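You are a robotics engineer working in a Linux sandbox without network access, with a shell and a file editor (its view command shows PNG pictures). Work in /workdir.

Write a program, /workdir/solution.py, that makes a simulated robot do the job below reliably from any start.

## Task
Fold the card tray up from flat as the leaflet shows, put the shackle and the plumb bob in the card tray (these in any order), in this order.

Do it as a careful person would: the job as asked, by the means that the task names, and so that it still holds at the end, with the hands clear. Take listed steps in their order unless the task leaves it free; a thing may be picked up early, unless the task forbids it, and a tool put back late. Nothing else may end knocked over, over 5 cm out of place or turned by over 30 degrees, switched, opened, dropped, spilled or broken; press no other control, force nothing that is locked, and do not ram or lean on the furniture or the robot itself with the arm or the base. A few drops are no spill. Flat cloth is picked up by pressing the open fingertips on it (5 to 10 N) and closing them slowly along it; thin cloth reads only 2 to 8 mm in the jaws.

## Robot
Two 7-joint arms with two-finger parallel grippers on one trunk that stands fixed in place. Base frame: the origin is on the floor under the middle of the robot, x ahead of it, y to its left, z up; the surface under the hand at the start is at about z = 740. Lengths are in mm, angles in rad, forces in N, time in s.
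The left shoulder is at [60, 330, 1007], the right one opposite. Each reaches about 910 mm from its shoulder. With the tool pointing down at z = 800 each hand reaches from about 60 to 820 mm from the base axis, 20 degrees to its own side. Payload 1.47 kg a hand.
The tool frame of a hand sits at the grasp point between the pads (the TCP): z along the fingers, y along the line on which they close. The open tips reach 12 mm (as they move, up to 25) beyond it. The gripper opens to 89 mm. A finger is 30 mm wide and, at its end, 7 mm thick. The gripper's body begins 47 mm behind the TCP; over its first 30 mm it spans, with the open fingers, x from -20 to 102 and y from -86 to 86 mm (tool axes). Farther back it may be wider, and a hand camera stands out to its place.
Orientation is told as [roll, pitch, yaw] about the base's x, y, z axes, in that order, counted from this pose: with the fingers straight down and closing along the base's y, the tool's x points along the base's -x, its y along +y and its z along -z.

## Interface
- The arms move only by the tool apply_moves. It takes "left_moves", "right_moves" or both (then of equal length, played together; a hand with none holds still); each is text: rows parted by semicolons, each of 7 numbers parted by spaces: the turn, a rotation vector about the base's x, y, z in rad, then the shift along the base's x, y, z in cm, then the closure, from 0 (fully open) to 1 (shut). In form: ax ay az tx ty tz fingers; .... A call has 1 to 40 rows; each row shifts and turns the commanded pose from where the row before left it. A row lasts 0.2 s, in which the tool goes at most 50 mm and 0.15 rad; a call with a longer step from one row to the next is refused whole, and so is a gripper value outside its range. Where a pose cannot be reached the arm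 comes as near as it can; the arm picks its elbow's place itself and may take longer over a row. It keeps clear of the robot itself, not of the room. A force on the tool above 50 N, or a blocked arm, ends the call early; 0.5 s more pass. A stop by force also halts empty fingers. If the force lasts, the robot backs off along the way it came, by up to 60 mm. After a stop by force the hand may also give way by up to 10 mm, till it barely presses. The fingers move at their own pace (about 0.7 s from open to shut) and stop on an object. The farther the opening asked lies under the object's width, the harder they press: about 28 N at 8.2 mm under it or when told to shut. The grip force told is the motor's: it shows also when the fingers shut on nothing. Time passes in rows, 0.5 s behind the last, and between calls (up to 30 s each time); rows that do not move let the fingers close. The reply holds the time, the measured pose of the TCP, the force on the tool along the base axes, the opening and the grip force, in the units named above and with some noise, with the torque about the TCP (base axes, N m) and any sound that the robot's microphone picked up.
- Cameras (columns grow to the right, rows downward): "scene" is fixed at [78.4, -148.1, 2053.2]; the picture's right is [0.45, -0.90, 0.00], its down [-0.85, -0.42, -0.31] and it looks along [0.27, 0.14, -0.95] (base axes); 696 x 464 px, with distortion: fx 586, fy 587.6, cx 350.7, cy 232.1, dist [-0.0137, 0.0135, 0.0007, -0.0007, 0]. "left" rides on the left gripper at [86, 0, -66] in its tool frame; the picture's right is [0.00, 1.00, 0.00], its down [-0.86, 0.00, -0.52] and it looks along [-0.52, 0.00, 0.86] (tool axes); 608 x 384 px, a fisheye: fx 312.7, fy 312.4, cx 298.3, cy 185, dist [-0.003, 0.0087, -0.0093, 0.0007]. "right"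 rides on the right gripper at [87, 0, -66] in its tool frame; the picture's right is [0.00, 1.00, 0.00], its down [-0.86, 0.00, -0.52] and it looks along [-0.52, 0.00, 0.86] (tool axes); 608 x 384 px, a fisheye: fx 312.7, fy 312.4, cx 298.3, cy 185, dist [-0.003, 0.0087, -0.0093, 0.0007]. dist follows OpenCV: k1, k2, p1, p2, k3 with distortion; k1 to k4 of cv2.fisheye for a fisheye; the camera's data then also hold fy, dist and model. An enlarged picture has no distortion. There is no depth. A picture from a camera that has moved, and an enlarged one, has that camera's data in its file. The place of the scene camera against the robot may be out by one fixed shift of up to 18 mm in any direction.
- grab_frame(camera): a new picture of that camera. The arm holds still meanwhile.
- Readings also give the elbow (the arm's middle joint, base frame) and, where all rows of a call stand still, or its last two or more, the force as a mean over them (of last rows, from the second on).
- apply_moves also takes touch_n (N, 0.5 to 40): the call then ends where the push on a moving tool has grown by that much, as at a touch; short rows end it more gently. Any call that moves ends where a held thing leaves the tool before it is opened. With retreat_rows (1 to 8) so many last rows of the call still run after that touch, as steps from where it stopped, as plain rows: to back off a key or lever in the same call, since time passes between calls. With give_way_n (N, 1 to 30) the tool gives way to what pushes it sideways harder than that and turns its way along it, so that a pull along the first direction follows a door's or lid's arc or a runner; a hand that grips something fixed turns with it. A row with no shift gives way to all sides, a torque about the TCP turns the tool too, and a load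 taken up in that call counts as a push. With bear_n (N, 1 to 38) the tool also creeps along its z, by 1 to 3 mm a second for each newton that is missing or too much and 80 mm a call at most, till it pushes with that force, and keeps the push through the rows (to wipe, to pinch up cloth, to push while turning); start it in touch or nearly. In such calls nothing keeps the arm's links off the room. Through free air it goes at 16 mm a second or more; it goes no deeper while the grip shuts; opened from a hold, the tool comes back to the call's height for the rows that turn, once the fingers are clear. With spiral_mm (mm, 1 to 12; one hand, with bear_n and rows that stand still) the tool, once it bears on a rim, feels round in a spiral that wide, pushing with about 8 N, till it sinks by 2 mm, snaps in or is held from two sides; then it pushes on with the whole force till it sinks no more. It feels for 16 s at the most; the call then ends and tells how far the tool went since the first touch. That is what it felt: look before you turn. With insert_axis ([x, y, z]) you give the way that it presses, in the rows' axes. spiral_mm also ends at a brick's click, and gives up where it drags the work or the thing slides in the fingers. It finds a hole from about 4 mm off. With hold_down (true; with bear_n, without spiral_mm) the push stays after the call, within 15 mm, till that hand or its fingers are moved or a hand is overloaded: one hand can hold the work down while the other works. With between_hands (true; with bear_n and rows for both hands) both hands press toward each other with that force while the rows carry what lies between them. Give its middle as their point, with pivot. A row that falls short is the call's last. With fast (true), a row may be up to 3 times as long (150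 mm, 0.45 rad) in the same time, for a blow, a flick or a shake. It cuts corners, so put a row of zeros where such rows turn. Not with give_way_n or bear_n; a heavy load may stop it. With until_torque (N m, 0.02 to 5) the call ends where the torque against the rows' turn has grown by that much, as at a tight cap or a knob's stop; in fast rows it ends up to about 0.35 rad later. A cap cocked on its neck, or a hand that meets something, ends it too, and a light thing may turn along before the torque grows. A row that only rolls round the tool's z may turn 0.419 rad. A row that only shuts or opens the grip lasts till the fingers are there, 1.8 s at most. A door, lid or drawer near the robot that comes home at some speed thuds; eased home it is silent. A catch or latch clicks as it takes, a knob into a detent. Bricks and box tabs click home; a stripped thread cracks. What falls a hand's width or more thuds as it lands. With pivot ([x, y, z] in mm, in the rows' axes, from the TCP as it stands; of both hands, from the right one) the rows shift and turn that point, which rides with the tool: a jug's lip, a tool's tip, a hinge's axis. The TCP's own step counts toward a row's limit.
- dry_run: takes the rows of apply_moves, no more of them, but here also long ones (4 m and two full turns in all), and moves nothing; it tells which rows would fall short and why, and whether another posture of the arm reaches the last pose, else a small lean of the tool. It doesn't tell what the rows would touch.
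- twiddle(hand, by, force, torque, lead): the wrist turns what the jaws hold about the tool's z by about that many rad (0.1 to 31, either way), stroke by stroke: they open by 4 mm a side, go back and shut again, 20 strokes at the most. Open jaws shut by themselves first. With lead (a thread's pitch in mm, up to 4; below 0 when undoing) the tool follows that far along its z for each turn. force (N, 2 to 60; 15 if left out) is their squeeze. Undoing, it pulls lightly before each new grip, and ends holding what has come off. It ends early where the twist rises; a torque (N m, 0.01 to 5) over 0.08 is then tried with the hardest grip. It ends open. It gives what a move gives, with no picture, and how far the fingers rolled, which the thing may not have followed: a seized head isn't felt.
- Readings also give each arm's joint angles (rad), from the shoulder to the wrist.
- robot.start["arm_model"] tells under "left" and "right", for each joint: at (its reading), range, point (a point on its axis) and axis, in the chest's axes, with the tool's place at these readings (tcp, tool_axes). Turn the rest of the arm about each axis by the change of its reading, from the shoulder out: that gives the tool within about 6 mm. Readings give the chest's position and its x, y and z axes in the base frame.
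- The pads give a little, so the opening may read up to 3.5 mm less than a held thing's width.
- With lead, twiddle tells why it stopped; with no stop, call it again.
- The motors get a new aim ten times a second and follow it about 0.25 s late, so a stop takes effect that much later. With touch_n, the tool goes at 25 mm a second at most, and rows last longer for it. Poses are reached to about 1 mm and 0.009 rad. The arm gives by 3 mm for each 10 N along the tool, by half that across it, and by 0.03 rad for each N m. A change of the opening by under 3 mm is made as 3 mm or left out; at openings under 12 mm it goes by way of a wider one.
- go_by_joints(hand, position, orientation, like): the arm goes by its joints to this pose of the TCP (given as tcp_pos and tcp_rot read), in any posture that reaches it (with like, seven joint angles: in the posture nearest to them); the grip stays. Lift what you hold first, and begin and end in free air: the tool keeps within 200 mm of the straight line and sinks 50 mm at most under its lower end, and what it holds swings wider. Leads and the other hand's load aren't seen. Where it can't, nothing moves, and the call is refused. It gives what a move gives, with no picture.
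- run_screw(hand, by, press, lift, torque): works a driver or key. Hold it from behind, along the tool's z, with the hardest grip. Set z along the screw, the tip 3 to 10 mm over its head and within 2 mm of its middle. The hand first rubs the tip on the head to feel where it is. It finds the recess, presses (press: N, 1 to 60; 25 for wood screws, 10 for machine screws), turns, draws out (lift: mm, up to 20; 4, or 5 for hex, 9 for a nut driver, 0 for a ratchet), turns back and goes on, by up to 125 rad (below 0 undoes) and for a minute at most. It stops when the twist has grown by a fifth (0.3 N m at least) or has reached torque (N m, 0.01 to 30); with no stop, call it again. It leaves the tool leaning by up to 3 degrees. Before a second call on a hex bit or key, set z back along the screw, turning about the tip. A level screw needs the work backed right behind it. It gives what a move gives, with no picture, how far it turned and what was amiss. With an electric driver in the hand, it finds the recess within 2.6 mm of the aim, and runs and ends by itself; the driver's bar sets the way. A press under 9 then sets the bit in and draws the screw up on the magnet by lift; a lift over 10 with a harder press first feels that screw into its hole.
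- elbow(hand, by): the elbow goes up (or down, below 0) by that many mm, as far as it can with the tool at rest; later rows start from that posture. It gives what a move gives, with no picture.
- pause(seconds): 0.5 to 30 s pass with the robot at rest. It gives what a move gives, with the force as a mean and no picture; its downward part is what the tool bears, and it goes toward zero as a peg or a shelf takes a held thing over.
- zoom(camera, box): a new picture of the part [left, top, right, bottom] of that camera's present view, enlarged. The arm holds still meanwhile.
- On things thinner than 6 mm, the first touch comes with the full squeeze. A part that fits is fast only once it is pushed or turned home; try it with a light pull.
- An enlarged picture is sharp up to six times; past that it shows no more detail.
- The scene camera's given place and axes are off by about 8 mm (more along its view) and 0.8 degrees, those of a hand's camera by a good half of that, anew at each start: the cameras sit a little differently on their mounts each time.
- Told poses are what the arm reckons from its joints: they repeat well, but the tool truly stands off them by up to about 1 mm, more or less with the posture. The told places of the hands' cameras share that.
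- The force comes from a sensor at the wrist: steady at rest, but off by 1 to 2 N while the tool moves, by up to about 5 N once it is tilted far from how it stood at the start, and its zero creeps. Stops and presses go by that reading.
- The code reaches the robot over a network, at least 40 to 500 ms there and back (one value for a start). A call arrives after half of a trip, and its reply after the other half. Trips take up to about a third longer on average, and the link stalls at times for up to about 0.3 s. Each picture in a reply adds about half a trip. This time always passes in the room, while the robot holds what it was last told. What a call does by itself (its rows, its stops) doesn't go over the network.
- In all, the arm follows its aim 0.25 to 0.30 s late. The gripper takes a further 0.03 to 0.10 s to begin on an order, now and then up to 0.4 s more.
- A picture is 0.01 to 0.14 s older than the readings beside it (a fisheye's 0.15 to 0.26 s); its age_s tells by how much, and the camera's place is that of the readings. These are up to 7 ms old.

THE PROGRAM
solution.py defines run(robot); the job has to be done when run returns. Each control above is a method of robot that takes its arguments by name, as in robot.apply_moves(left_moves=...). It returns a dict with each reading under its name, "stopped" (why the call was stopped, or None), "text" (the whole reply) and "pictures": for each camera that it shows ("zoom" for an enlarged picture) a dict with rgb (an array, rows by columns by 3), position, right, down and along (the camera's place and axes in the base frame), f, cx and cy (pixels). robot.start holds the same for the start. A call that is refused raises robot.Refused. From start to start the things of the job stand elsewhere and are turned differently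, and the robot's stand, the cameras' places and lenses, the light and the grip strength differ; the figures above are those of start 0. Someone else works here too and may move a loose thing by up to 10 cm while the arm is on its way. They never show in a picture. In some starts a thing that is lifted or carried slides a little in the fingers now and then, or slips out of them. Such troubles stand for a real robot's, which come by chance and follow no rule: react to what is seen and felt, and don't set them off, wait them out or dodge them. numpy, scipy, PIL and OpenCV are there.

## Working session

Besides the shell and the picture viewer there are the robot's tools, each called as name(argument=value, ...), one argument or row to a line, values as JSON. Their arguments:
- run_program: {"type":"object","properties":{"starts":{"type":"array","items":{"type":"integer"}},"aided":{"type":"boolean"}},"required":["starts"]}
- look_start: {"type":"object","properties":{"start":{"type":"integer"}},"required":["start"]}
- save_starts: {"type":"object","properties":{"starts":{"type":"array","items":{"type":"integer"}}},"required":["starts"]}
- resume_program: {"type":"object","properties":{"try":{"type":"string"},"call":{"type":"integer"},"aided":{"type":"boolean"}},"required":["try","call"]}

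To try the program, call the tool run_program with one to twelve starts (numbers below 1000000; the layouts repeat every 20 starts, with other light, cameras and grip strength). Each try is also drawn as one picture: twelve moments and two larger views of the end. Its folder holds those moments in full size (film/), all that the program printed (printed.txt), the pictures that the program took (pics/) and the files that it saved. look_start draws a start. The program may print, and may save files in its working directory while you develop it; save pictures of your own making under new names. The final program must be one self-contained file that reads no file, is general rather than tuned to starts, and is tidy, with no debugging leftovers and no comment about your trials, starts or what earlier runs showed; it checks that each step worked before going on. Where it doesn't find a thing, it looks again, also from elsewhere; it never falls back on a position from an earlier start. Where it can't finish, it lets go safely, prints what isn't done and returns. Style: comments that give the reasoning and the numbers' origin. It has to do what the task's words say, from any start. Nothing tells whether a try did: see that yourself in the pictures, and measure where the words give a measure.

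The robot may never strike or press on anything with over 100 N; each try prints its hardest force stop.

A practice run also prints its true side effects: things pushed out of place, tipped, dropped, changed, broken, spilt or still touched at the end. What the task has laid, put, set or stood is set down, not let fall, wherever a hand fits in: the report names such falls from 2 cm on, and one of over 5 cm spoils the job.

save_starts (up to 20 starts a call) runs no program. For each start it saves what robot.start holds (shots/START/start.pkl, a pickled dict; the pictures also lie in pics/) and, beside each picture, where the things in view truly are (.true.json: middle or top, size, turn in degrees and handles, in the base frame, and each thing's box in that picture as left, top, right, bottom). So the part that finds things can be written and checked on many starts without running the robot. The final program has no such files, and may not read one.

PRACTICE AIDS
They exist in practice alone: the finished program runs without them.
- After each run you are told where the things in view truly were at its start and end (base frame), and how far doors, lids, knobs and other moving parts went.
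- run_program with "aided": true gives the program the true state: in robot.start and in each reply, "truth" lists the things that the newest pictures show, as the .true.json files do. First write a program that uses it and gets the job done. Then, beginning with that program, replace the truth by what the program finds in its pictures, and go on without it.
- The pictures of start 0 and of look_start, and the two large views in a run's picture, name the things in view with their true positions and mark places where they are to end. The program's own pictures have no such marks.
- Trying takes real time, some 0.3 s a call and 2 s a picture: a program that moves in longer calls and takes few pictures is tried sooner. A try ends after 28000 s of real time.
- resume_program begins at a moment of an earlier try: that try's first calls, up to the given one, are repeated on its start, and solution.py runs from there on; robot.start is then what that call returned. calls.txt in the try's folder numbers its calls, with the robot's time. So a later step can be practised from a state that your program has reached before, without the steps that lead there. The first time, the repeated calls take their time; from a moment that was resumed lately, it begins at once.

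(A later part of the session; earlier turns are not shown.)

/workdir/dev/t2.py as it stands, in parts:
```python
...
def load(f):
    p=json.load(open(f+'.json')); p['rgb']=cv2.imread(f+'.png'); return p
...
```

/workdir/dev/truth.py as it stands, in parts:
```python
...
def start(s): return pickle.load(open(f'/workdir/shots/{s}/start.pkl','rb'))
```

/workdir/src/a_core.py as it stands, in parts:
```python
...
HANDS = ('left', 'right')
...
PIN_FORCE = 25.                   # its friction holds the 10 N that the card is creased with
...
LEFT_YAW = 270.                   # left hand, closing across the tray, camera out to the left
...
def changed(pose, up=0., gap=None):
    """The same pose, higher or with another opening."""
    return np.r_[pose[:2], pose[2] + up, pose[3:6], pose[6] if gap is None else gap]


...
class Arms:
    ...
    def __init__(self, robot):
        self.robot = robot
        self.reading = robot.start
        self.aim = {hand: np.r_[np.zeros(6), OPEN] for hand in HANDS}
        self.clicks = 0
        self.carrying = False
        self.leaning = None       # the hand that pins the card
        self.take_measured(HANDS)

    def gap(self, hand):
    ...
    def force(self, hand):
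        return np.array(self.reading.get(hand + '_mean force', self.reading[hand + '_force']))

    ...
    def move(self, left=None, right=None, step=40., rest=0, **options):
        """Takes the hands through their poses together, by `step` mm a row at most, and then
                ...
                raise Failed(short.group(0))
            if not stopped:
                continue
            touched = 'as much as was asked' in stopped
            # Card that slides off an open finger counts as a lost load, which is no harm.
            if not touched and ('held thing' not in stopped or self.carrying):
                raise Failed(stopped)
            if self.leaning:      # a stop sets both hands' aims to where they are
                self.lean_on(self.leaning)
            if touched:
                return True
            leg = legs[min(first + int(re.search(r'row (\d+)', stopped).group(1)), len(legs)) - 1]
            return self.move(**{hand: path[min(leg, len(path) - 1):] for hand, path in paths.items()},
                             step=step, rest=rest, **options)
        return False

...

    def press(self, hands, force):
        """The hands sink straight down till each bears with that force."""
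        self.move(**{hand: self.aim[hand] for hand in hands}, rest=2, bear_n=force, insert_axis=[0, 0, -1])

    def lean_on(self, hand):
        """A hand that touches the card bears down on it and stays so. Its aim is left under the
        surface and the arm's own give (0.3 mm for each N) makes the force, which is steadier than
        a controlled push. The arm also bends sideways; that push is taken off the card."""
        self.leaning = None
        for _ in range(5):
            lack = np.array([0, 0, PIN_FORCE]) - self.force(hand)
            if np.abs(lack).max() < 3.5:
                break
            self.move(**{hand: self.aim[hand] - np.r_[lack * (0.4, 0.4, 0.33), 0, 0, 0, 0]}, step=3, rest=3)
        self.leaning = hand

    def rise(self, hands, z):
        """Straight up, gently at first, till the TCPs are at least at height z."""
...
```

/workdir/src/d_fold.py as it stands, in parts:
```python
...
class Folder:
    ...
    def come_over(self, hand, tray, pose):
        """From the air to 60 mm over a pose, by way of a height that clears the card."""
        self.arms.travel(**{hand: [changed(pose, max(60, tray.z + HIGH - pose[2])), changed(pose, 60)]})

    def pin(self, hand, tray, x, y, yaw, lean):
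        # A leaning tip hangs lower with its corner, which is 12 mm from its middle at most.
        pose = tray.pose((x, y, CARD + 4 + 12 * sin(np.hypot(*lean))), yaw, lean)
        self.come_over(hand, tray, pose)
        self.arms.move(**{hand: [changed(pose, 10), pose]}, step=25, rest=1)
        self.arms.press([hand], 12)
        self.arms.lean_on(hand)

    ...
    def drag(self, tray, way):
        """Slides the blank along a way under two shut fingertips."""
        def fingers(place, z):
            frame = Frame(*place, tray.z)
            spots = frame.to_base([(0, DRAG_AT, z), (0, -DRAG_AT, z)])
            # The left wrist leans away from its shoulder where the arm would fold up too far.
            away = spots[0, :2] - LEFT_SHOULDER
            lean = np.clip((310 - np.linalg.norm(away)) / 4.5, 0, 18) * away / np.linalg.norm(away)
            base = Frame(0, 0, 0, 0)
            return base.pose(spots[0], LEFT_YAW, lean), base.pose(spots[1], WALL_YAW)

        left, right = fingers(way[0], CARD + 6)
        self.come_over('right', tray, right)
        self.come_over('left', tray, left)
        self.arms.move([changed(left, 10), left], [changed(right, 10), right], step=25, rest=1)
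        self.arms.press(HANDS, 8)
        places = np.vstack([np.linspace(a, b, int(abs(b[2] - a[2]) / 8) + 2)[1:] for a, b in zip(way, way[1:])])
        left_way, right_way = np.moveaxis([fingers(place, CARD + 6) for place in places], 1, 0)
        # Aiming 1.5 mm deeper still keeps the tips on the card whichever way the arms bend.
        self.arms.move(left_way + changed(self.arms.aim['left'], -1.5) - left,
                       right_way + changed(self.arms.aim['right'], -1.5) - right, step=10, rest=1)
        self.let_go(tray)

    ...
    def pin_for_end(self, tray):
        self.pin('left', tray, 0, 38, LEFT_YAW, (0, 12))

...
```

```bash
cd /workdir; cat src/e_load.py dev/aid.py dev/r.py dev/cam.py dev/sheet.py dev/lg.py
```

```text
# ---------------------------------------------------------------------------------------------
# Loading

CARRY = 72.                       # a carried thing's height: 20 mm over the tray's walls


class Loader:
    """Takes a thing with the right hand and sets it down in the tray."""

    def __init__(self, arms):
        self.arms = arms

    @staticmethod
    def grip(kind, at):
        """The pose that holds a thing across its middle with the tips 2.5 mm over what it lies on.
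        Of the two yaws that do so, this one is farther from the ends of the wrist's range."""
        yaw = wrap(at.yaw + 130, 180) - 130
        return at.pose((0, 0, 2.5), yaw - at.yaw, gap=kind.width)

    def hover(self, kind, at):
        """Comes to where the hand's camera has the thing in the middle of its picture."""
        pose = changed(self.grip(kind, at), 75, OPEN)
        self.arms.travel(right=[changed(pose, max(0, self.arms.aim['right'][2] - pose[2])), pose])

    def take(self, kind, at):
        arms = self.arms
        pose = changed(self.grip(kind, at), gap=kind.width + 22)
        arms.move(right=changed(pose, 32), step=25, rest=1)
        if arms.move(right=pose, step=5, touch_n=6):
            raise Failed('a finger met something beside the ' + kind.name)
        arms.move(right=changed(pose, gap=kind.width - 14), rest=4)
        if abs(arms.gap('right') - kind.width + 2) > 6:
            raise Failed('the fingers did not close on the ' + kind.name)

    def put(self, kind, at, tray, half):
        """Carries the held thing to the left (1) or right (-1) half of the tray."""
        arms = self.arms
        held = arms.aim['right']
        yaw = wrap(tray.yaw + 130, 180) - 130
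        facing = np.sign(cos(at.yaw + yaw - held[3] - tray.yaw))
        half = half or facing * kind.head
        # The fingers' backs slope outward, so the hand leans in to keep them off the end wall.
        down = tray.pose((facing * kind.offset, half * kind.berth, CARD + 2.5), yaw - tray.yaw,
                         (0, -half * kind.lean), kind.width)
        down = changed(down, gap=held[6])
        lifted = changed(held, CARRY - (at.z - tray.z))
        # First toward the robot, then along the table: that way passes in front of the leaflet.
        corner = np.r_[min(lifted[0], down[0]), lifted[1:]]
        arms.carrying = True
        try:
            arms.move(right=lifted, step=15)
            arms.move(right=[corner, changed(down, CARRY - CARD)], step=30, rest=1)
            arms.move(right=changed(down, 24), step=10)
            arms.move(right=changed(down, -6), step=3, touch_n=3)
        finally:
            arms.carrying = False
        sank = arms.aim['right'][2] - down[2]
        arms.move(right=changed(arms.aim['right'], gap=kind.width + 8), rest=3)
        arms.rise(['right'], tray.z + HIGH)
        return half, sank




import pickle, time
np.set_printoptions(precision=1,suppress=True,linewidth=200)
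class Spy:
    """logs calls, keeps truth"""
    def __init__(s,r):
        s.r=r; s.start=r.start; s.Refused=r.Refused; s.T={}; s.n=0; s.last=r.start; s.note(r.start,'start'); s.J={h:[] for h in HANDS}
    def note(s,rep,name):
        open('log.txt','a').write('=== %d %s\n'%(s.n,name)+rep.get('text','')+'\n')
        for t in rep.get('truth') or []: s.T[t['name']]=t
        if 'left_tcp_pos' in rep: s.last=rep
        if rep.get('pictures') and name!='start':
            for k,p in rep['pictures'].items(): pickle.dump(dict(pic=p,truth=rep.get('truth'),read={k:v for k,v in s.last.items() if k not in('pictures','truth','text')}),open('pic_%03d.pkl'%s.n,'wb'))
        return rep
    def __getattr__(s,k):
        def f(**kw):
            s.n+=1; rep=s.note(getattr(s.r,k)(**kw),k)
            if 'left_tcp_pos' in rep:
                for h in HANDS: s.J[h].append(list(rep[h+'_joint angles'])+[rep[h+'_elbow'][1]])
            return rep
        return f
    def state(s,yaw=0.):
        T=s.T; c=T['card tray']; own=c['yaw']
        a,b=[T.get('card tray %s outer wall'%e) for e in('left','right')]
        if a and b:
            d=np.array(b['pivot'])-a['pivot']; o=np.degrees(np.arctan2(d[1],d[0]))
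            if abs(wrap(o-own))<1 and np.linalg.norm((np.array(b['pivot'])+a['pivot'])[:2]/2-c['centre'][:2])<1.5: own=own+wrap(o-own)/2
        flip=abs(wrap(own-90-yaw))>90
        E={1:'left' if flip else 'right',-1:'right' if flip else 'left'}; S={1:'back' if flip else 'front',-1:'front' if flip else 'back'}
        g=lambda n:T['card tray '+n]['now'] if 'card tray '+n in T else 0.
        A={('wall',k):g(S[k]+' wall') for k in S}
        for e in E:
            for k in S: A['ear',k,e]=g(E[e]+' '+S[k]+' ear')
            A['outer',e]=g(E[e]+' outer wall'); A['ridge',e]=g(E[e]+' wall top'); A['inner',e]=g(E[e]+' inner wall')
        return Frame(*c['centre'][:2],wrap(own-90+180*flip),740.),A
    def say(s,tag):
        F,A=s.state()
        J={h:np.array(s.J[h] or [[0]*8]) for h in HANDS}; s.J={h:[] for h in HANDS}
        print('%d %s @%d,%d/%.0f W%.0f,%.0f'%(s.n,tag,*F.xy,F.yaw,A['wall',1],A['wall',-1]),*['%s:%.0f,%.0f;%.0f,%.0f,%.0f'%('RL'[e>0],A['ear',1,e],A['ear',-1,e],A['outer',e],A['ridge',e],A['inner',e]) for e in(-1,1) if A['ear',1,e]**2+A['outer',e]**2>4],
              *(['J6>%.1f'%J['right'][:,5].min()]*int(J['right'][:,5].min()<.3)+['J4<%.1f'%J['left'][:,3].max()]*int(J['left'][:,3].max()>2.8)+['elb%.0f'%J['right'][:,7].min()]*int(J['right'][:,7].min()<-290)))
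    def table(s):
        T=s.T; b=T['goods board']; l=T.get('leaflet')
        lf=Frame(*(np.array(l['centre'][:2])+spin((96.5,0),l['yaw']-90)),l['yaw']+90,740) if l else Frame(800,0,0,740)
        return lf,Frame(*b['centre'][:2],b['yaw'],740)
def view(cam,yaw,lean,z):
    R=tool_axes(yaw,*lean); return np.r_[np.array(cam)+(0,0,z)-R@(87,0,-66),yaw,lean,OPEN]
def look(S,arms,tray,tag):
    for cam,lean in(((0,0,300),(-19,0)),((120,-100,260),(0,0))):
        arms.travel(right=view(np.r_[tray.xy+cam[:2],cam[2]],-180,lean,tray.z)); S.grab_frame(camera='right')
    S.say(tag); return S.state()
from types import SimpleNamespace as NS
KINDS=[NS(name='shackle',width=45,head=-1,offset=-3,berth=21,lean=0),NS(name='plumb bob',width=28,head=0,offset=9,berth=38,lean=8)]
def look(S,arms,tray,tag):
    for cam,lean in(((10,0,320),(-19,0)),((120,-100,260),(0,0))):
        arms.travel(right=view(np.r_[tray.xy+cam[:2],cam[2]],-180,lean,tray.z)); S.grab_frame(camera='right')
    S.say(tag); return S.state()
def run(robot):
    S=Spy(robot); arms=Arms(S); do=Folder(arms)
    try: job(S,arms,do)
    except Failed as e: S.say('FAILED '+str(e)[:150])
def job(S,arms,do):
    edge=EDGES[np.linalg.norm(EDGES[:,:2]-S.start['right_tcp_pos'][:2],axis=1).argmin(),2]
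    arms.settle_posture(); do.park_left(Frame(400,200,0,740))
    for y,yaw in((67,-90),(-27,-270)):
        arms.travel(right=np.r_[470,y,1070,yaw,0,0,OPEN]); S.grab_frame(camera='right')
    tray,A=S.state()
    for yaw in(-255,-180,-105,-30):
        arms.travel(right=np.r_[max(tray.xy[0],400),min(tray.xy[1],170),740+280,yaw,0,0,OPEN]); S.grab_frame(camera='right')
    lf,board=S.table(); table=Table(edge,lf,board)
    tray,A=look(S,arms,tray,'seen')
    def place(tray,goal,need):
        for i in range(4):
            now=np.r_[tray.xy,tray.yaw]
            if np.linalg.norm(now[:2]-goal[:2])<20 and abs(wrap(now[2]-goal[2],180))<5 and need(now)>min(0,need(goal)-6): break
            way=table.way_to(now,goal); way[-1]+=(way[-1]-way[0])*0.12
            do.drag(tray,way); tray,A=look(S,arms,Frame(*goal,740),'drag')
        return tray
    goal=table.best_place(table.room_for_walls,table.room_for_ends); print('goal',goal,table.room_for_walls(goal).round(),table.room_for_ends(goal).round(),'leaflet',lf.xy)
    tray=place(tray,goal,table.room_for_walls)
    do.crease_near_wall(tray,0); tray,A=look(S,arms,tray,'near')
    do.crease_far_wall(tray); tray,A=look(S,arms,tray,'far')
    do.raise_wall(tray,FAR,15); tray,A=look(S,arms,tray,'farup')
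    do.raise_wall(tray,NEAR,15); tray,A=look(S,arms,tray,'nearup')
    goal=table.best_place(table.room_for_ends)
    if table.room_for_ends(np.r_[tray.xy,tray.yaw])<0: tray=place(tray,goal,table.room_for_ends)
    for end in range(2):
        do.pin_for_end(tray)
        for side in(FAR,NEAR): do.turn_ear_in(tray,side,160)
        do.let_go(tray); tray,A=look(S,arms,tray,'ears')
        do.pin_for_end(tray); do.raise_flap(tray,0); do.let_go(tray); tray,A=look(S,arms,tray,'flap')
        do.pin_for_end(tray); f=do.crease_ridge(tray); S.say('ridge %.0fN'%f)
        do.roll_over(tray); ok=do.latch(tray); S.say('latch %d'%ok)
        if not ok: do.straddle(tray); ok=do.latch(tray); S.say('latch %d'%ok)
        do.square_ridge(tray); do.let_go(tray); tray,A=look(S,arms,tray,'end')
        if not ok: raise Failed('no click')
        if end==0: do.turn_round(tray,goal); tray,A=look(S,arms,Frame(*goal,740),'turned')
    L=Loader(arms); half=0
    for k in KINDS:
        arms.travel(right=np.r_[max(board.xy[0],400),max(board.xy[1]+100,-120),970,-270,0,0,OPEN]); S.grab_frame(camera='right')
        t=S.T[k.name]
        if k.head: at=Frame(*(t['centre'][:2]+spin((0,0),t['yaw'])),t['yaw']+90,749)
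        else: at=Frame(*(t['centre'][:2]+spin((7,0),t['yaw'])),t['yaw'],749)
        L.hover(k,at); S.grab_frame(camera='right'); L.take(k,at); g=arms.gap('right'); half,sank=L.put(k,at,tray,-half)
        tray,A=look(S,arms,tray,'put gap %.1f sank %.1f'%(g,sank)); print(spin(S.T[k.name]['centre'][:2]-tray.xy,-tray.yaw),S.T[k.name]['centre'][2])
def project(pic,P):
    P=np.asarray(P,float); d=P-np.asarray(pic['position'],float)
    x,y,z=d@np.asarray(pic['right']),d@np.asarray(pic['down']),d@np.asarray(pic['along'])
    k=pic.get('dist'); 
    if pic.get('model')=='fisheye':
        r=np.hypot(x,y)+1e-9; t=np.arctan2(r,z); t2=t*t
        s=t*(1+t2*(k[0]+t2*(k[1]+t2*(k[2]+t2*k[3]))))/r; a,b=x*s,y*s; ok=t<1.25
    else:
        ok=z>1; z=np.maximum(z,1); a,b=x/z,y/z; r2=a*a+b*b; ok=ok&(r2<1.5)
        if k is not None:
            s=1+r2*(k[0]+r2*(k[1]+r2*k[4])); a,b=a*s+2*k[2]*a*b+k[3]*(r2+2*a*a),b*s+k[2]*(r2+2*b*b)+2*k[3]*a*b
    uv=np.stack([pic['f']*a+pic['cx'],pic.get('fy',pic['f'])*b+pic['cy']],-1)
    uv[~ok]=-1e4
    return uv
def ortho(pic,x0,x1,y0,y1,z,res):
    xs=np.arange(x1,x0,-res); ys=np.arange(y1,y0,-res)
    X,Y=np.meshgrid(xs,ys,indexing='ij')
    uv=project(pic,np.stack([X,Y,np.full_like(X,z,dtype=float)],-1)).astype(np.float32)
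    return cv2.remap(pic['rgb'],uv[...,0],uv[...,1],cv2.INTER_LINEAR)
import sys,pickle,numpy as np,cv2
out,cols,scale=sys.argv[1],int(sys.argv[2]),float(sys.argv[3]); ims=[]
for f in sys.argv[4:]:
    im=pickle.load(open(f,'rb'))['pic']['rgb'][:,:,::-1].copy(); im=cv2.resize(im,(int(608*scale),int(384*scale)),interpolation=cv2.INTER_AREA if scale<1 else cv2.INTER_CUBIC)
    cv2.putText(im,f.split('/')[-2][-7:]+f[-8:-4],(4,14),0,.45,(0,0,255),1); ims.append(im)
while len(ims)%cols: ims.append(ims[0]*0)
cv2.imwrite('v/%s.png'%out,np.vstack([np.hstack(ims[i:i+cols]) for i in range(0,len(ims),cols)]))
import sys,re
run,a,b=sys.argv[1],int(sys.argv[2]),int(sys.argv[3])
for blk in open('runs/%s/log.txt'%run).read().split('=== ')[1:]:
    n=int(blk.split()[0])
    if not a<=n<=b or 'tcp_pos' not in blk: continue
    g=lambda k:(re.search(k+r': (.*)',blk) or [0,''])[1].replace(', ',' ')
    f=lambda h:'%s %s g%s'%(g(h+'_tcp_pos'),'['+' '.join('%.0f'%float(x) for x in (g(h+'_mean force') or g(h+'_force'))[1:-1].split())+']',g(h+'_finger_gap'))
    print(n,'L',f('left'),'R',f('right'),g('heard'),(re.search(r'stopped.{60}',blk) or [''])[0])
```

```bash
cd /workdir; python3 - <<'E'
import re
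p='src/a_core.py'; s=open(p).read()
s=s.replace("""        self.leaning = None       # the hand that pins the card
""","""        self.leaning = None       # the hand that pins the card
        self.pin_force = 0.
""")
s=s.replace("""                self.lean_on(self.leaning)
""","""                self.lean_on(self.leaning, self.pin_force)
""")
s=s.replace("def lean_on(self, hand):","def lean_on(self, hand, force):")
s=s.replace("lack = np.array([0, 0, PIN_FORCE]) - self.force(hand)","lack = np.array([0, 0, force]) - self.force(hand)")
s=s.replace("""        self.leaning = hand

""","""        self.leaning, self.pin_force = hand, force

""")
s=s.replace("""    def press(self, hands, force):""","""    def press(self, hands, force, rest=2):""")
s=s.replace("rest=2, bear_n=force, insert_axis=[0, 0, -1])","rest=rest, bear_n=force, insert_axis=[0, 0, -1])")
open(p,'w').write(s)
p='src/d_fold.py'; s=open(p).read()
s=s.replace("""    def pin(self, hand, tray, x, y, yaw, lean):""","""    def pin(self, hand, tray, x, y, yaw, lean, gap=0., force=PIN_FORCE):""")
s=s.replace("yaw, lean)\n        self.come_over(hand, tray, pose)","yaw, lean, gap)\n        self.come_over(hand, tray, pose)")
s=s.replace("self.arms.lean_on(hand)","self.arms.lean_on(hand, force)")
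s=s.replace("self.pin('left', tray, 0, 38, LEFT_YAW, (0, 12))","self.pin('left', tray, 0, 44, LEFT_YAW, (0, 12), 44, 30)")
s=s.replace("self.arms.press(HANDS, 8)\n","self.arms.press(HANDS, 8, rest=5)\n")
s=s.replace("""        # Aiming 1.5 mm deeper still keeps the tips on the card whichever way the arms bend.
        self.arms.move(left_way + changed(self.arms.aim['left'], -1.5) - left,
                       right_way + changed(self.arms.aim['right'], -1.5) - right, step=10, rest=1)
""","""        self.arms.move(left_way + self.arms.aim['left'] - left, right_way + self.arms.aim['right'] - right,
                       step=10, rest=1, bear_n=8, insert_axis=[0, 0, -1])
""")
open(p,'w').write(s)
p='dev/r.py'; s=open(p).read()
s=s.replace("way[-1]+=(way[-1]-way[0])*0.12","e=way[-1]-way[0]; way[-1]+=e*0.12+(0,0,np.clip(e[2],-3,3))")
open(p,'w').write(s)
E
./mk src/a_core.py src/c_plan.py src/d_fold.py src/e_load.py dev/aid.py dev/edges.py dev/r.py; cat dev/edges.py | cut -c1-300
```

```text
EDGES=np.array([[403.4, -228.3, 290], [443.2, -131.8, 330], [439.1, -304.0, 215], [492.6, -351.4, 405], [467.1, -244.3, 200], [441.8, -137.7, 220], [401.1, -355.9, 205], [543.3, -318.1, 275], [434.2, -159.2, 285], [413.7, -207.5, 230], [441.6, -139.0, 275], [488.3, -66.6, 195], [433.2, -163.4, 150],
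```

run_program(
  starts=[5,11,16],
  aided=true,
)

```text
start 5: the program ran to its end; ended at 151 s after 57 calls; force stops 1, the hardest at 50 N; side effects: card tray right side is still touched; card tray left side is still touched; picture: runs/041_start5/film.png
truly, at the start (base frame, mm): card tray middle [394.0, 151.0, 741.0], turned 176.0 degrees; shackle middle [430.0, -142.0, 759.0], turned -87.0 degrees; card tray inside top [393.0, 147.0, 743.0], turned 176.0 degrees; plumb bob middle [321.0, -148.0, 761.0], turned -7.0 degrees; card tray left front ear middle [508.0, 222.0, 741.0], turned to -0.0 degrees (shut 90.0, open 0.0); goods board middle [376.0, -145.0, 744.0], turned -87.0 degrees; card tray front wall middle [399.0, 232.0, 741.0], turned to -0.0 degrees (shut 90.0, open 0.0); card tray left outer wall middle [506.0, 143.0, 741.0], turned to 0.0 degrees (shut 90.0, open 0.0); card tray left wall top middle [533.0, 141.0, 741.0], turned to -0.0 degrees (shut 90.0, open 0.0); card tray left inner wall middle [560.0, 139.0, 741.0], turned to -0.0 degrees (shut 90.0, open 0.0); card tray left back ear middle [497.0, 64.0, 741.0], turned to 0.0 degrees (shut 90.0, open 0.0); card tray back wall middle [388.0, 71.0, 741.0], turned to -0.0 degrees (shut 90.0, open 0.0); card tray right front ear middle [290.0, 238.0, 741.0], turned to -0.0 degrees (shut 90.0, open 0.0); card tray right outer wall middle [281.0, 159.0, 741.0], turned to -0.0 degrees (shut 90.0, open 0.0); leaflet middle [745.0, 163.0, 873.0], turned -87.0 degrees; card tray right wall top middle [254.0, 161.0, 741.0], turned to -0.0 degrees (shut 90.0, open 0.0)
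truly, at the end (base frame, mm): card tray middle [416.0, 162.0, 742.0], turned 106.0 degrees; shackle middle [430.0, -142.0, 759.0], turned -87.0 degrees; card tray inside top [412.0, 160.0, 743.0], turned 106.0 degrees; plumb bob middle [321.0, -148.0, 761.0], turned -7.0 degrees; card tray left outer wall middle [447.0, 54.0, 741.0], turned to -0.0 degrees (shut 90.0, open 0.0); card tray right outer wall middle [384.0, 270.0, 741.0], turned to -0.0 degrees (shut 90.0, open 0.0); card tray left wall top middle [455.0, 27.0, 742.0], turned to 0.2 degrees (shut 90.0, open 0.0); card tray right wall top middle [377.0, 296.0, 742.0], turned to 0.5 degrees (shut 90.0, open 0.0); card tray left inner wall middle [462.0, 2.0, 742.0], turned to -0.0 degrees (shut 90.0, open 0.0); card tray right inner wall middle [369.0, 322.0, 742.0], turned to 0.0 degrees (shut 90.0, open 0.0); card tray right front ear middle [461.0, 289.0, 742.0], turned to 0.0 degrees (shut 90.0, open 0.0); card tray left back ear middle [370.0, 34.0, 742.0], turned to 0.0 degrees (shut 90.0, open 0.0); card tray left front ear middle [522.0, 79.0, 742.0], turned to 0.1 degrees (shut 90.0, open 0.0); card tray right back ear middle [309.0, 245.0, 742.0], turned to 0.0 degrees (shut 90.0, open 0.0); card tray front wall middle [493.0, 184.0, 742.0], turned to 0.0 degrees (shut 90.0, open 0.0); card tray back wall middle [338.0, 139.0, 742.0], turned to 0.0 degrees (shut 90.0, open 0.0)
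truly, parts that move: card tray left front ear turns from 90 (shut) to 0 (open) degrees: -0 at the start, -0 to 0.1 on the way, 0.1 at the end; card tray front wall turns from 90 (shut) to 0 (open) degrees: -0 at the start, -0 to -0 on the way, 0 at the end; card tray left outer wall turns from 90 (shut) to 0 (open) degrees: 0 at the start, 0 to 0 on the way, -0 at the end; card tray left wall top turns from 90 (shut) to 0 (open) degrees: -0 at the start, -0 to 0.2 on the way, 0.2 at the end; card tray left inner wall turns from 90 (shut) to 0 (open) degrees: -0 at the start, -0 to -0 on the way, -0 at the end; card tray left back ear turns from 90 (shut) to 0 (open) degrees: 0 at the start, 0 to 0 on the way, 0 at the end; card tray back wall turns from 90 (shut) to 0 (open) degrees: -0 at the start, -0 to -0 on the way, 0 at the end; card tray right front ear turns from 90 (shut) to 0 (open) degrees: -0 at the start, -0 to 0.1 on the way, 0 at the end
19 seen @394,151/86 W-0,-0 elb-344
goal [440. 165.   4.] 36.0 11.0 leaflet [648.6 157.9]
30 drag @397,154/35 W0,0 J4<2.8
41 drag @402,158/24 W0,0 J4<2.8
52 drag @411,160/17 W0,0 J4<2.8
57 FAILED stopped in row 4 (left hand): the force on the tool passed its limit at 50 N (the readings are from after the stop); the commanded pose is now the mea @416,162/16 W0,0

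start 11: the program ran to its end; ended at 291 s after 118 calls; force stops 0; side effects: card tray is still touched; picture: runs/041_start11/film.png
truly, at the start (base frame, mm): card tray middle [329.0, 248.0, 741.0], turned -115.0 degrees; shackle middle [445.0, -151.0, 759.0], turned -43.0 degrees; card tray inside top [333.0, 246.0, 743.0], turned -115.0 degrees; plumb bob middle [371.0, -232.0, 761.0], turned 37.0 degrees; card tray back wall middle [403.0, 214.0, 741.0], turned to -0.0 degrees (shut 90.0, open 0.0); leaflet middle [637.0, 274.0, 873.0], turned -103.0 degrees; goods board middle [409.0, -191.0, 744.0], turned -43.0 degrees; card tray left back ear middle [448.0, 313.0, 741.0], turned to 0.0 degrees (shut 90.0, open 0.0); card tray right back ear middle [355.0, 115.0, 741.0], turned to -0.0 degrees (shut 90.0, open 0.0); card tray left outer wall middle [377.0, 350.0, 741.0], turned to 0.0 degrees (shut 90.0, open 0.0); card tray right outer wall middle [282.0, 146.0, 741.0], turned to 0.0 degrees (shut 90.0, open 0.0); card tray left wall top middle [389.0, 374.0, 741.0], turned to -0.0 degrees (shut 90.0, open 0.0); card tray front wall middle [256.0, 282.0, 741.0], turned to -0.0 degrees (shut 90.0, open 0.0); card tray right wall top middle [270.0, 121.0, 741.0], turned to -0.0 degrees (shut 90.0, open 0.0); card tray left inner wall middle [400.0, 399.0, 741.0], turned to -0.0 degrees (shut 90.0, open 0.0); card tray left front ear middle [304.0, 380.0, 741.0], turned to -0.0 degrees (shut 90.0, open 0.0)
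truly, at the end (base frame, mm): card tray middle [300.0, 118.0, 741.0], turned -102.0 degrees; shackle middle [445.0, -151.0, 759.0], turned -43.0 degrees; card tray inside top [304.0, 117.0, 743.0], turned -102.0 degrees; plumb bob middle [371.0, -232.0, 761.0], turned 37.0 degrees; card tray left outer wall middle [324.0, 228.0, 742.0], turned to 0.1 degrees (shut 90.0, open 0.0); card tray front wall middle [247.0, 129.0, 766.0], turned to 95.5 degrees (shut 90.0, open 0.0); card tray back wall middle [356.0, 106.0, 766.0], turned to 89.2 degrees (shut 90.0, open 0.0); card tray left front ear middle [252.0, 233.0, 766.0], turned to -42.9 degrees (shut 90.0, open 0.0); card tray left back ear middle [394.0, 203.0, 764.0], turned to -43.1 degrees (shut 90.0, open 0.0); card tray left wall top middle [329.0, 255.0, 742.0], turned to 0.1 degrees (shut 90.0, open 0.0); card tray left inner wall middle [335.0, 281.0, 742.0], turned to -0.0 degrees (shut 90.0, open 0.0); card tray right front ear middle [210.0, 32.0, 766.0], turned to -42.9 degrees (shut 90.0, open 0.0); card tray right back ear middle [314.0, 28.0, 765.0], turned to 88.7 degrees (shut 90.0, open 0.0); card tray right outer wall middle [277.0, 8.0, 742.0], turned to 0.0 degrees (shut 90.0, open 0.0); card tray right wall top middle [271.0, -19.0, 742.0], turned to 0.1 degrees (shut 90.0, open 0.0); card tray right inner wall middle [266.0, -45.0, 742.0], turned to 0.0 degrees (shut 90.0, open 0.0)
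truly, parts that move: card tray back wall turns from 90 (shut) to 0 (open) degrees: -0 at the start, -0 to 159.9 on the way, 89.2 at the end; card tray left back ear turns from 90 (shut) to 0 (open) degrees: 0 at the start, -76 to 0.1 on the way, -43.1 at the end; card tray right back ear turns from 90 (shut) to 0 (open) degrees: -0 at the start, -76 to 158.9 on the way, 88.7 at the end; card tray left outer wall turns from 90 (shut) to 0 (open) degrees: 0 at the start, 0 to 2.6 on the way, 0.1 at the end; card tray right outer wall turns from 90 (shut) to 0 (open) degrees: 0 at the start, 0 to 2.6 on the way, 0 at the end; card tray left wall top turns from 90 (shut) to 0 (open) degrees: -0 at the start, -0 to 0.1 on the way, 0.1 at the end; card tray front wall turns from 90 (shut) to 0 (open) degrees: -0 at the start, -0 to 159.7 on the way, 95.5 at the end; card tray right wall top turns from 90 (shut) to 0 (open) degrees: -0 at the start, -0 to 0.1 on the way, 0.1 at the end
19 seen @329,248/-25 W-0,-0 elb-296
goal [300. 110.  -8.] 12.0 7.0 leaflet [543.  295.7]
30 drag @300,115/-10 W0,0 J4<2.8 elb-320
54 near @298,117/-11 W1,23 elb-299
71 far @300,118/-12 W21,29 elb-300
90 farup @299,118/-12 W96,29 R:-43,0;0,-0,0 L:-43,0;0,0,-0 elb-298
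108 nearup @300,118/-12 W96,96 R:-43,-43;0,-0,0 L:-43,-43;0,0,-0 elb-299
118 FAILED stopped in row 6 (right hand): the arm was blocked (upper arm on something outside); the commanded pose is now the measured one @300,118/-12 W89,96 R:89,-43;0,0,0 L:-43,-43;0,0,-0 J6>0.1 J4<2.9 elb-384

start 16: the program ran to its end; ended at 674 s after 326 calls; force stops 0; side effects: none; picture: runs/041_start16/film.png
truly, at the start (base frame, mm): card tray middle [415.0, 184.0, 741.0], turned 40.0 degrees; shackle middle [430.0, -184.0, 759.0], turned -155.0 degrees; card tray inside top [413.0, 188.0, 743.0], turned 40.0 degrees; plumb bob middle [384.0, -85.0, 761.0], turned -75.0 degrees; card tray back wall middle [363.0, 246.0, 741.0], turned to -0.0 degrees (shut 90.0, open 0.0); card tray front wall middle [467.0, 123.0, 741.0], turned to -0.0 degrees (shut 90.0, open 0.0); card tray right outer wall middle [501.0, 257.0, 741.0], turned to 0.0 degrees (shut 90.0, open 0.0); goods board middle [407.0, -135.0, 744.0], turned -155.0 degrees; leaflet middle [676.0, 98.0, 873.0], turned -101.0 degrees; card tray right back ear middle [448.0, 316.0, 741.0], turned to -0.0 degrees (shut 90.0, open 0.0); card tray left outer wall middle [329.0, 112.0, 741.0], turned to 0.0 degrees (shut 90.0, open 0.0); card tray right wall top middle [522.0, 275.0, 741.0], turned to -0.0 degrees (shut 90.0, open 0.0); card tray right front ear middle [550.0, 195.0, 741.0], turned to -0.0 degrees (shut 90.0, open 0.0); card tray left back ear middle [281.0, 174.0, 741.0], turned to 0.0 degrees (shut 90.0, open 0.0); card tray left front ear middle [383.0, 53.0, 741.0], turned to -0.0 degrees (shut 90.0, open 0.0); card tray left wall top middle [309.0, 94.0, 741.0], turned to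 -0.0 degrees (shut 90.0, open 0.0)
truly, at the end (base frame, mm): card tray middle [371.0, 225.0, 741.0], turned -90.0 degrees; shackle middle [430.0, -184.0, 759.0], turned -155.0 degrees; card tray inside top [375.0, 225.0, 743.0], turned -90.0 degrees; plumb bob middle [384.0, -85.0, 761.0], turned -75.0 degrees; goods board middle [407.0, -135.0, 744.0], turned -155.0 degrees; card tray left wall top middle [371.0, 310.0, 789.0], turned to 90.9 degrees (shut 90.0, open 0.0); card tray left outer wall middle [371.0, 313.0, 766.0], turned to 89.4 degrees (shut 90.0, open 0.0); card tray left front ear middle [339.0, 310.0, 764.0], turned to 89.5 degrees (shut 90.0, open 0.0); card tray left inner wall middle [371.0, 306.0, 766.0], turned to 88.2 degrees (shut 90.0, open 0.0); card tray left back ear middle [403.0, 310.0, 764.0], turned to 89.5 degrees (shut 90.0, open 0.0); card tray right wall top middle [371.0, 140.0, 789.0], turned to 92.4 degrees (shut 90.0, open 0.0); card tray right outer wall middle [371.0, 136.0, 766.0], turned to 89.4 degrees (shut 90.0, open 0.0); card tray right back ear middle [404.0, 140.0, 764.0], turned to 89.5 degrees (shut 90.0, open 0.0); card tray right inner wall middle [371.0, 143.0, 766.0], turned to 86.7 degrees (shut 90.0, open 0.0); card tray right front ear middle [339.0, 140.0, 764.0], turned to 89.5 degrees (shut 90.0, open 0.0); card tray front wall middle [314.0, 225.0, 766.0], turned to 89.4 degrees (shut 90.0, open 0.0)
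truly, parts that move: card tray back wall turns from 90 (shut) to 0 (open) degrees: -0 at the start, -0 to 159.9 on the way, 89.4 at the end; card tray front wall turns from 90 (shut) to 0 (open) degrees: -0 at the start, -0 to 160.1 on the way, 89.4 at the end; card tray right outer wall turns from 90 (shut) to 0 (open) degrees: 0 at the start, -0.1 to 90.9 on the way, 89.4 at the end; card tray right back ear turns from 90 (shut) to 0 (open) degrees: -0 at the start, -76.7 to 155.6 on the way, 89.5 at the end; card tray left outer wall turns from 90 (shut) to 0 (open) degrees: 0 at the start, -0.1 to 91.3 on the way, 89.4 at the end; card tray right wall top turns from 90 (shut) to 0 (open) degrees: -0 at the start, -0 to 98.8 on the way, 92.4 at the end; card tray right front ear turns from 90 (shut) to 0 (open) degrees: -0 at the start, -76.7 to 157.2 on the way, 89.5 at the end; card tray left back ear turns from 90 (shut) to 0 (open) degrees: 0 at the start, -76.7 to 158.1 on the way, 89.5 at the end
19 seen @415,184/-50 W-0,-0 elb-300
goal [365. 225.  16.] 10.0 5.0 leaflet [581.3 116.4]
30 drag @383,233/-0 W0,-0
41 drag @372,228/13 W0,0 J4<2.8
69 near @371,230/12 W1,23
87 far @371,231/11 W21,29
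107 farup @372,232/11 W96,29 R:-43,0;0,0,-0 L:-43,0;0,0,-0
125 nearup @374,233/11 W96,96 R:-43,-43;0,0,-0 L:-43,-43;0,0,-0 J6>0.2
147 ears @374,233/11 W89,88 R:88,88;0,0,-0 L:-43,-43;0,0,-0 J6>0.2 J4<2.8
177 flap @374,233/11 W89,88 R:88,88;47,11,29 L:-43,-43;0,0,-0 J4<2.9
187 ridge 12N @375,233/11 W89,88 R:88,88;50,32,29 L:-43,-43;0,0,-0 J4<2.8
208 latch 1 @377,233/11 W89,88 R:90,90;90,80,98 L:-43,-43;1,0,-0 J4<2.9
220 end @377,232/11 W89,88 R:90,90;89,92,87 L:-43,-43;1,0,-0 J4<2.9
233 turned @370,225/0 W88,89 R:-43,-43;1,0,-0 L:90,90;89,91,88
256 ears @370,225/0 W88,89 R:86,87;1,0,-0 L:90,90;89,91,88 J6>0.1 J4<2.8
287 flap @371,227/0 W88,89 R:86,87;47,15,26 L:90,90;89,91,88 J6>0.2 J4<2.8
297 ridge 13N @371,227/0 W89,89 R:86,87;50,38,26 L:90,90;89,91,88 J6>0.3 J4<2.8
311 latch 1 @371,226/0 W89,89 R:90,90;90,80,99 L:90,90;89,91,88 J4<2.8
323 end @371,225/0 W89,89 R:90,90;89,92,87 L:90,90;89,91,88 J4<2.8
326 FAILED stopped in row 27 (right hand): the arm was blocked (forearm on something outside); the commanded pose is now the measured one @371,225/0 W89,89 R:90,90;89,92,87 L:90,90;89,91,88 elb-369
```

```bash
cd /workdir; python3 dev/lg.py 041_start5 19 57 | cut -c1-220; cat dev/kin.py | head -40; python3 - <<'E'
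import pickle
s=pickle.load(open('shots/0/start.pkl','rb'))
for h in('left','right'):
    m=s['arm_model'][h]
    print(h,m.keys() if hasattr(m,'keys') else m)
    print(m)
E
```

```text
20 L [359.9 499.6 969.8] [-0 0 0] g0.0 R [507.8 141.8 834.1] [0 -0 -1] g0.0  
21 L [281.9 156.3 833.5] [0 0 -0] g0.0 R [508.0 142.1 834.5] [0 -0 -0] g0.0  
22 L [281.5 157.9 773.8] [0 0 0] g0.0 R [509.6 143.3 774.1] [0 -0 -1] g0.0  
23 L [282.2 157.6 767.9] [-1 2 6] g0.0 R [509.5 144.0 766.9] [-2 -2 5] g0.0  
24 L [463.1 281.0 764.7] [-0 0 0] g0.0 R [432.6 54.5 767.2] [4 -1 7] g0.0  
25 L [462.6 280.5 890.2] [-0 0 1] g0.0 R [428.5 53.8 884.4] [-0 -0 -0] g0.0  
26 L [360.0 451.4 970.3] [-0 0 0] g0.0 R [428.5 53.9 884.3] [0 -0 -1] g0.0  
27 L [360.2 451.2 970.2] [-0 0 0] g0.0 R [389.3 165.3 968.3] [-0 -0 -0] g88.8  
29 L [360.2 451.2 970.2] [-0 0 0] g0.0 R [472.1 65.0 934.4] [0 -0 -1] g88.8  
31 L [360.2 451.2 970.2] [0 0 0] g0.0 R [463.6 59.4 833.7] [0 0 -1] g0.0  
32 L [333.6 246.6 833.9] [0 0 -0] g0.0 R [463.8 59.5 833.9] [0 0 -1] g0.0  
33 L [333.8 248.3 773.2] [0 0 0] g0.0 R [462.8 60.5 773.6] [0 0 -0] g0.0  
34 L [334.4 248.6 767.4] [-1 2 6] g0.0 R [463.1 61.0 766.9] [-2 -2 6] g0.0  
35 L [451.1 281.8 767.2] [-3 1 8] g0.0 R [444.2 52.7 767.0] [3 -1 8] g0.0  
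36 L [450.5 282.0 888.4] [-0 0 1] g0.0 R [439.8 52.1 884.6] [-0 -0 -0] g0.0  
37 L [359.9 454.2 970.0] [-0 1 0] g0.0 R [439.7 52.2 884.5] [-0 0 -1] g0.0  
38 L [360.1 453.9 969.9] [0 0 0] g0.0 R [389.2 165.1 968.5] [-1 -1 -0] g88.8  
40 L [360.3 453.8 969.9] [-0 0 0] g0.0 R [472.9 64.8 934.5] [-0 -0 -1] g88.8  
42 L [360.1 453.9 969.9] [-0 0 0] g0.0 R [448.1 53.5 833.7] [0 0 -1] g0.0  
43 L [356.8 262.4 834.4] [0 0 -0] g0.0 R [448.2 53.6 833.9] [-0 -0 -0] g0.0  
44 L [355.7 263.5 773.5] [-0 0 0] g0.0 R [448.4 52.2 773.9] [-0 0 -0] g0.0  
45 L [355.9 263.5 767.2] [-2 1 6] g0.0 R [448.8 53.1 766.9] [-2 -3 6] g0.0  
46 L [447.2 281.0 767.0] [-4 -0 8] g0.0 R [446.5 52.0 766.8] [3 -0 8] g0.0  
47 L [446.7 280.7 888.6] [-0 0 0] g0.0 R [441.6 50.7 883.6] [-0 -1 -0] g0.0  
48 L [359.4 458.4 969.7] [-0 1 0] g0.0 R [441.7 50.7 883.8] [-0 -0 -1] g0.0  
49 L [359.5 458.3 969.6] [0 0 0] g0.0 R [390.0 165.5 969.9] [-1 -1 -0] g88.8  
51 L [359.6 458.3 969.6] [-0 0 0] g0.0 R [473.0 64.7 933.4] [0 -0 -1] g88.8  
53 L [359.5 458.3 969.6] [-0 0 0] g0.0 R [444.3 49.9 834.0] [0 -0 -1] g0.0  
54 L [377.5 269.9 834.1] [0 1 -0] g0.0 R [444.4 49.9 834.2] [-0 -0 -1] g0.0  
55 L [377.9 269.9 774.3] [0 0 0] g0.0 R [444.4 50.5 773.7] [-0 -1 -0] g0.0  
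56 L [378.5 270.1 767.1] [-2 1 6] g0.0 R [444.8 51.1 767.0] [-2 -2 6] g0.0  
57 L [397.0 274.3 767.1] [0 0 2] g0.0 R [446.7 51.4 767.2] [-1 -1 0] g0.0  stopped in row 4 (left hand): the force on the tool passed its limi
class Arm:
    def __init__(s,start,h):
        m=start['arm_model'][h]; s.q0=np.array(m['at']); s.lim=np.array(m['range'])
        C=np.array(start['chest axes']).T; c=np.array(start['chest position'])
        s.pt=np.array(m['point'])@C.T+c; s.ax=np.array(m['axis'])@C.T; s.tcp=C@m['tcp']+c; s.R=C@np.array(m['tool_axes']).T
    def fk(s,q):
        R=np.eye(3); t=np.zeros(3); P=[];Z=[]
        for p,a,d in zip(s.pt,s.ax,q-s.q0):
            P.append(R@p+t); Z.append(R@a); Q=rv(a/np.linalg.norm(a)*d); t=t+R@(p-Q@p); R=R@Q
        return R@s.tcp+t,R@s.R,np.array(P),np.array(Z)
    def ik(s,p,R,q,j3=0.):
        q=np.array(q,float); q[2]=j3; k=[0,1,3,4,5,6]
        for i in range(100):
            t,Q,P,Z=s.fk(q); e=np.r_[(p-t)/300,Rot.from_matrix(R@Q.T).as_rotvec()]
            if np.abs(e).max()<1e-4: return q
            J=np.vstack([np.cross(Z,t-P).T/300,Z.T])[:,k]
            d=np.linalg.solve(J.T@J+1e-4*np.eye(6),J.T@e); q[k]+=d*min(1,0.3/np.abs(d).max())
        return None
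left dict_keys(['at', 'range', 'point', 'axis', 'slides', 'tcp', 'tool_axes'])
{'at': [0.68434, -0.1035, -0.3358, 2.07694, -0.03718, 1.16256, -2.77699], 'range': [[-3.05433, 3.05433], [-2.02458, 2.05949], [-3.05433, 3.05433], [-0.05236, 3.15905], [-3.05433, 3.05433], [-1.65806, 3.10669], [-3.05433, 3.05433]], 'point': [[60.0, 330.0, 0.0], [60.0, 330.0, 0.0], [36.5, 349.1, 291.4], [85.7, 331.4, 296.6], [409.1, 210.9, 231.7], [409.1, 210.9, 231.7], [480.1, 183.8, 134.7]], 'axis': [[0.0, 0.0, -1.0], [0.6321, 0.7749, 0.0], [0.08, -0.0653, -0.9947], [0.3428, 0.9388, -0.034], [-0.8575, 0.3275, 0.3969], [0.3568, 0.9342, 0.0001], [-0.0002, 0.0, 1.0]], 'slides': [False, False, False, False, False, False, False], 'tcp': [480.2, 183.8, -15.1], 'tool_axes': [[-1.0, 0.0003, -0.0002], [0.0003, 1.0, 0.0], [0.0002, 0.0, -1.0]]}
right dict_keys(['at', 'range', 'point', 'axis', 'slides', 'tcp', 'tool_axes'])
{'at': [0.34872, -0.41225, -0.04835, 2.14344, -0.01937, 1.40691, -2.83162], 'range': [[-3.05433, 3.05433], [-2.02458, 2.05949], [-3.05433, 3.05433], [-0.05236, 3.15905], [-3.05433, 3.05433], [-1.65806, 3.10669], [-3.05433, 3.05433]], 'point': [[60.0, -330.0, 0.0], [60.0, -330.0, 0.0], [-50.3, -370.1, 268.5], [-4.3, -356.1, 289.5], [330.2, -251.5, 311.1], [330.2, -251.5, 311.1], [402.9, -228.3, 214.4]], 'axis': [[0.0, 0.0, 1.0], [-0.3416, 0.9398, 0.0], [-0.3766, -0.1369, 0.9162], [-0.2996, 0.9539, 0.0194], [0.9408, 0.2987, -0.1601], [-0.3026, 0.9531, 0.0002], [0.003, 0.0012, -1.0]], 'slides': [False, False, False, False, False, False, False], 'tcp': [403.4, -228.2, 64.6], 'tool_axes': [[-1.0, 0.0025, -0.003], [0.0025, 1.0, 0.0012], [0.003, 0.0012, -1.0]]}
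```

```bash
cd /workdir; cat > dev/jl.py <<'E'
import sys,re
run,a,b,h=sys.argv[1],int(sys.argv[2]),int(sys.argv[3]),sys.argv[4]
for blk in open('runs/%s/log.txt'%run).read().split('=== ')[1:]:
    n=int(blk.split()[0])
    if not a<=n<=b or 'tcp_pos' not in blk: continue
    g=lambda k:(re.search(k+r': (.*)',blk) or [0,''])[1].replace(', ',' ')
    r=lambda s,d:' '.join('%.*f'%(d,float(x)) for x in s[1:-1].split())
    print(n,r(g(h+'_tcp_pos'),0),'|',r(g(h+'_tcp_rot'),2),'|',r(g(h+'_joint angles'),2),'|',r(g(h+'_elbow'),0))
E
python3 dev/jl.py 041_start11 104 118 right; echo; python3 dev/jl.py 041_start16 318 326 right; grep -A22 '=== 118' runs/041_start11/log.txt | head -8 | cut -c1-400
```

```text
104 209 132 883 | 0.48 0.24 -1.72 | 0.89 0.08 0.53 2.31 -0.86 0.72 0.70 | 82 -261 1296
105 249 118 969 | -0.01 0.33 3.14 | 0.82 -0.01 0.48 2.09 -0.37 1.00 1.50 | 72 -282 1301
107 332 18 935 | 0.00 0.00 -3.14 | 0.65 -0.06 0.26 2.20 0.02 1.00 0.89 | 79 -299 1302
109 332 18 935 | 0.00 0.00 -3.14 | 0.65 -0.06 0.26 2.20 0.02 1.00 0.89 | 79 -299 1302
110 332 18 935 | 0.00 0.00 -3.14 | 0.65 -0.06 0.26 2.20 0.02 1.00 0.89 | 78 -299 1302
111 331 18 935 | 0.00 0.00 -3.14 | 0.65 -0.06 0.26 2.20 0.02 1.00 0.89 | 79 -299 1302
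112 331 17 935 | 0.00 0.00 -3.14 | 0.65 -0.06 0.26 2.20 0.02 1.00 0.89 | 79 -299 1302
113 331 17 935 | 0.00 0.00 -3.14 | 0.65 -0.06 0.26 2.20 0.02 1.00 0.89 | 79 -299 1302
114 388 -26 835 | -0.38 0.00 2.93 | 0.63 0.02 0.10 2.53 0.69 0.35 0.31 | 105 -291 1299
115 388 -26 774 | -0.38 0.00 2.93 | 0.59 0.22 0.18 2.49 1.00 0.20 0.01 | 149 -258 1282
116 314 43 774 | -0.38 0.00 2.94 | 0.79 0.23 0.27 2.51 1.00 0.07 0.25 | 133 -237 1280
117 305 4 842 | -0.38 -0.02 2.94 | 0.68 -0.11 0.27 2.67 0.72 0.30 0.50 | 66 -307 1304
118 168 22 887 | -0.39 0.00 2.94 | 0.83 -0.49 0.53 2.84 0.64 0.41 1.01 | -25 -384 1287

318 371 142 877 | -0.00 0.01 -3.14 | 1.02 0.41 -0.04 1.77 0.01 0.96 0.98 | 147 -192 1256
319 371 142 877 | -0.00 0.01 -3.14 | 1.02 0.41 -0.04 1.77 0.01 0.96 0.98 | 147 -192 1256
320 320 227 969 | 0.00 0.33 -3.14 | 1.29 0.41 -0.07 1.55 -0.32 1.09 1.36 | 109 -173 1255
322 404 127 934 | -0.00 0.01 3.14 | 0.97 0.36 -0.05 1.67 0.02 1.11 0.92 | 149 -205 1262
324 407 -35 970 | 0.00 -0.01 1.57 | 0.92 -0.05 -0.21 2.09 -0.01 1.10 2.28 | 91 -308 1302
326 425 -152 965 | -0.01 -0.02 -1.50 | 1.12 -0.24 -0.62 2.25 -0.17 1.11 -1.04 | 75 -369 1302
=== 118 apply_moves
t: 290.9
left_tcp_pos: [310.9, 165.3, 769.0]
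left_tcp_rot: [0.011, -0.196, -1.782]
left_force: [-0.7, -0.3, 3.8]
left_ft_torque: [0.06, 0.08, 0.0]
left_finger_gap: 44.0
left_grip_force: 1.0
```

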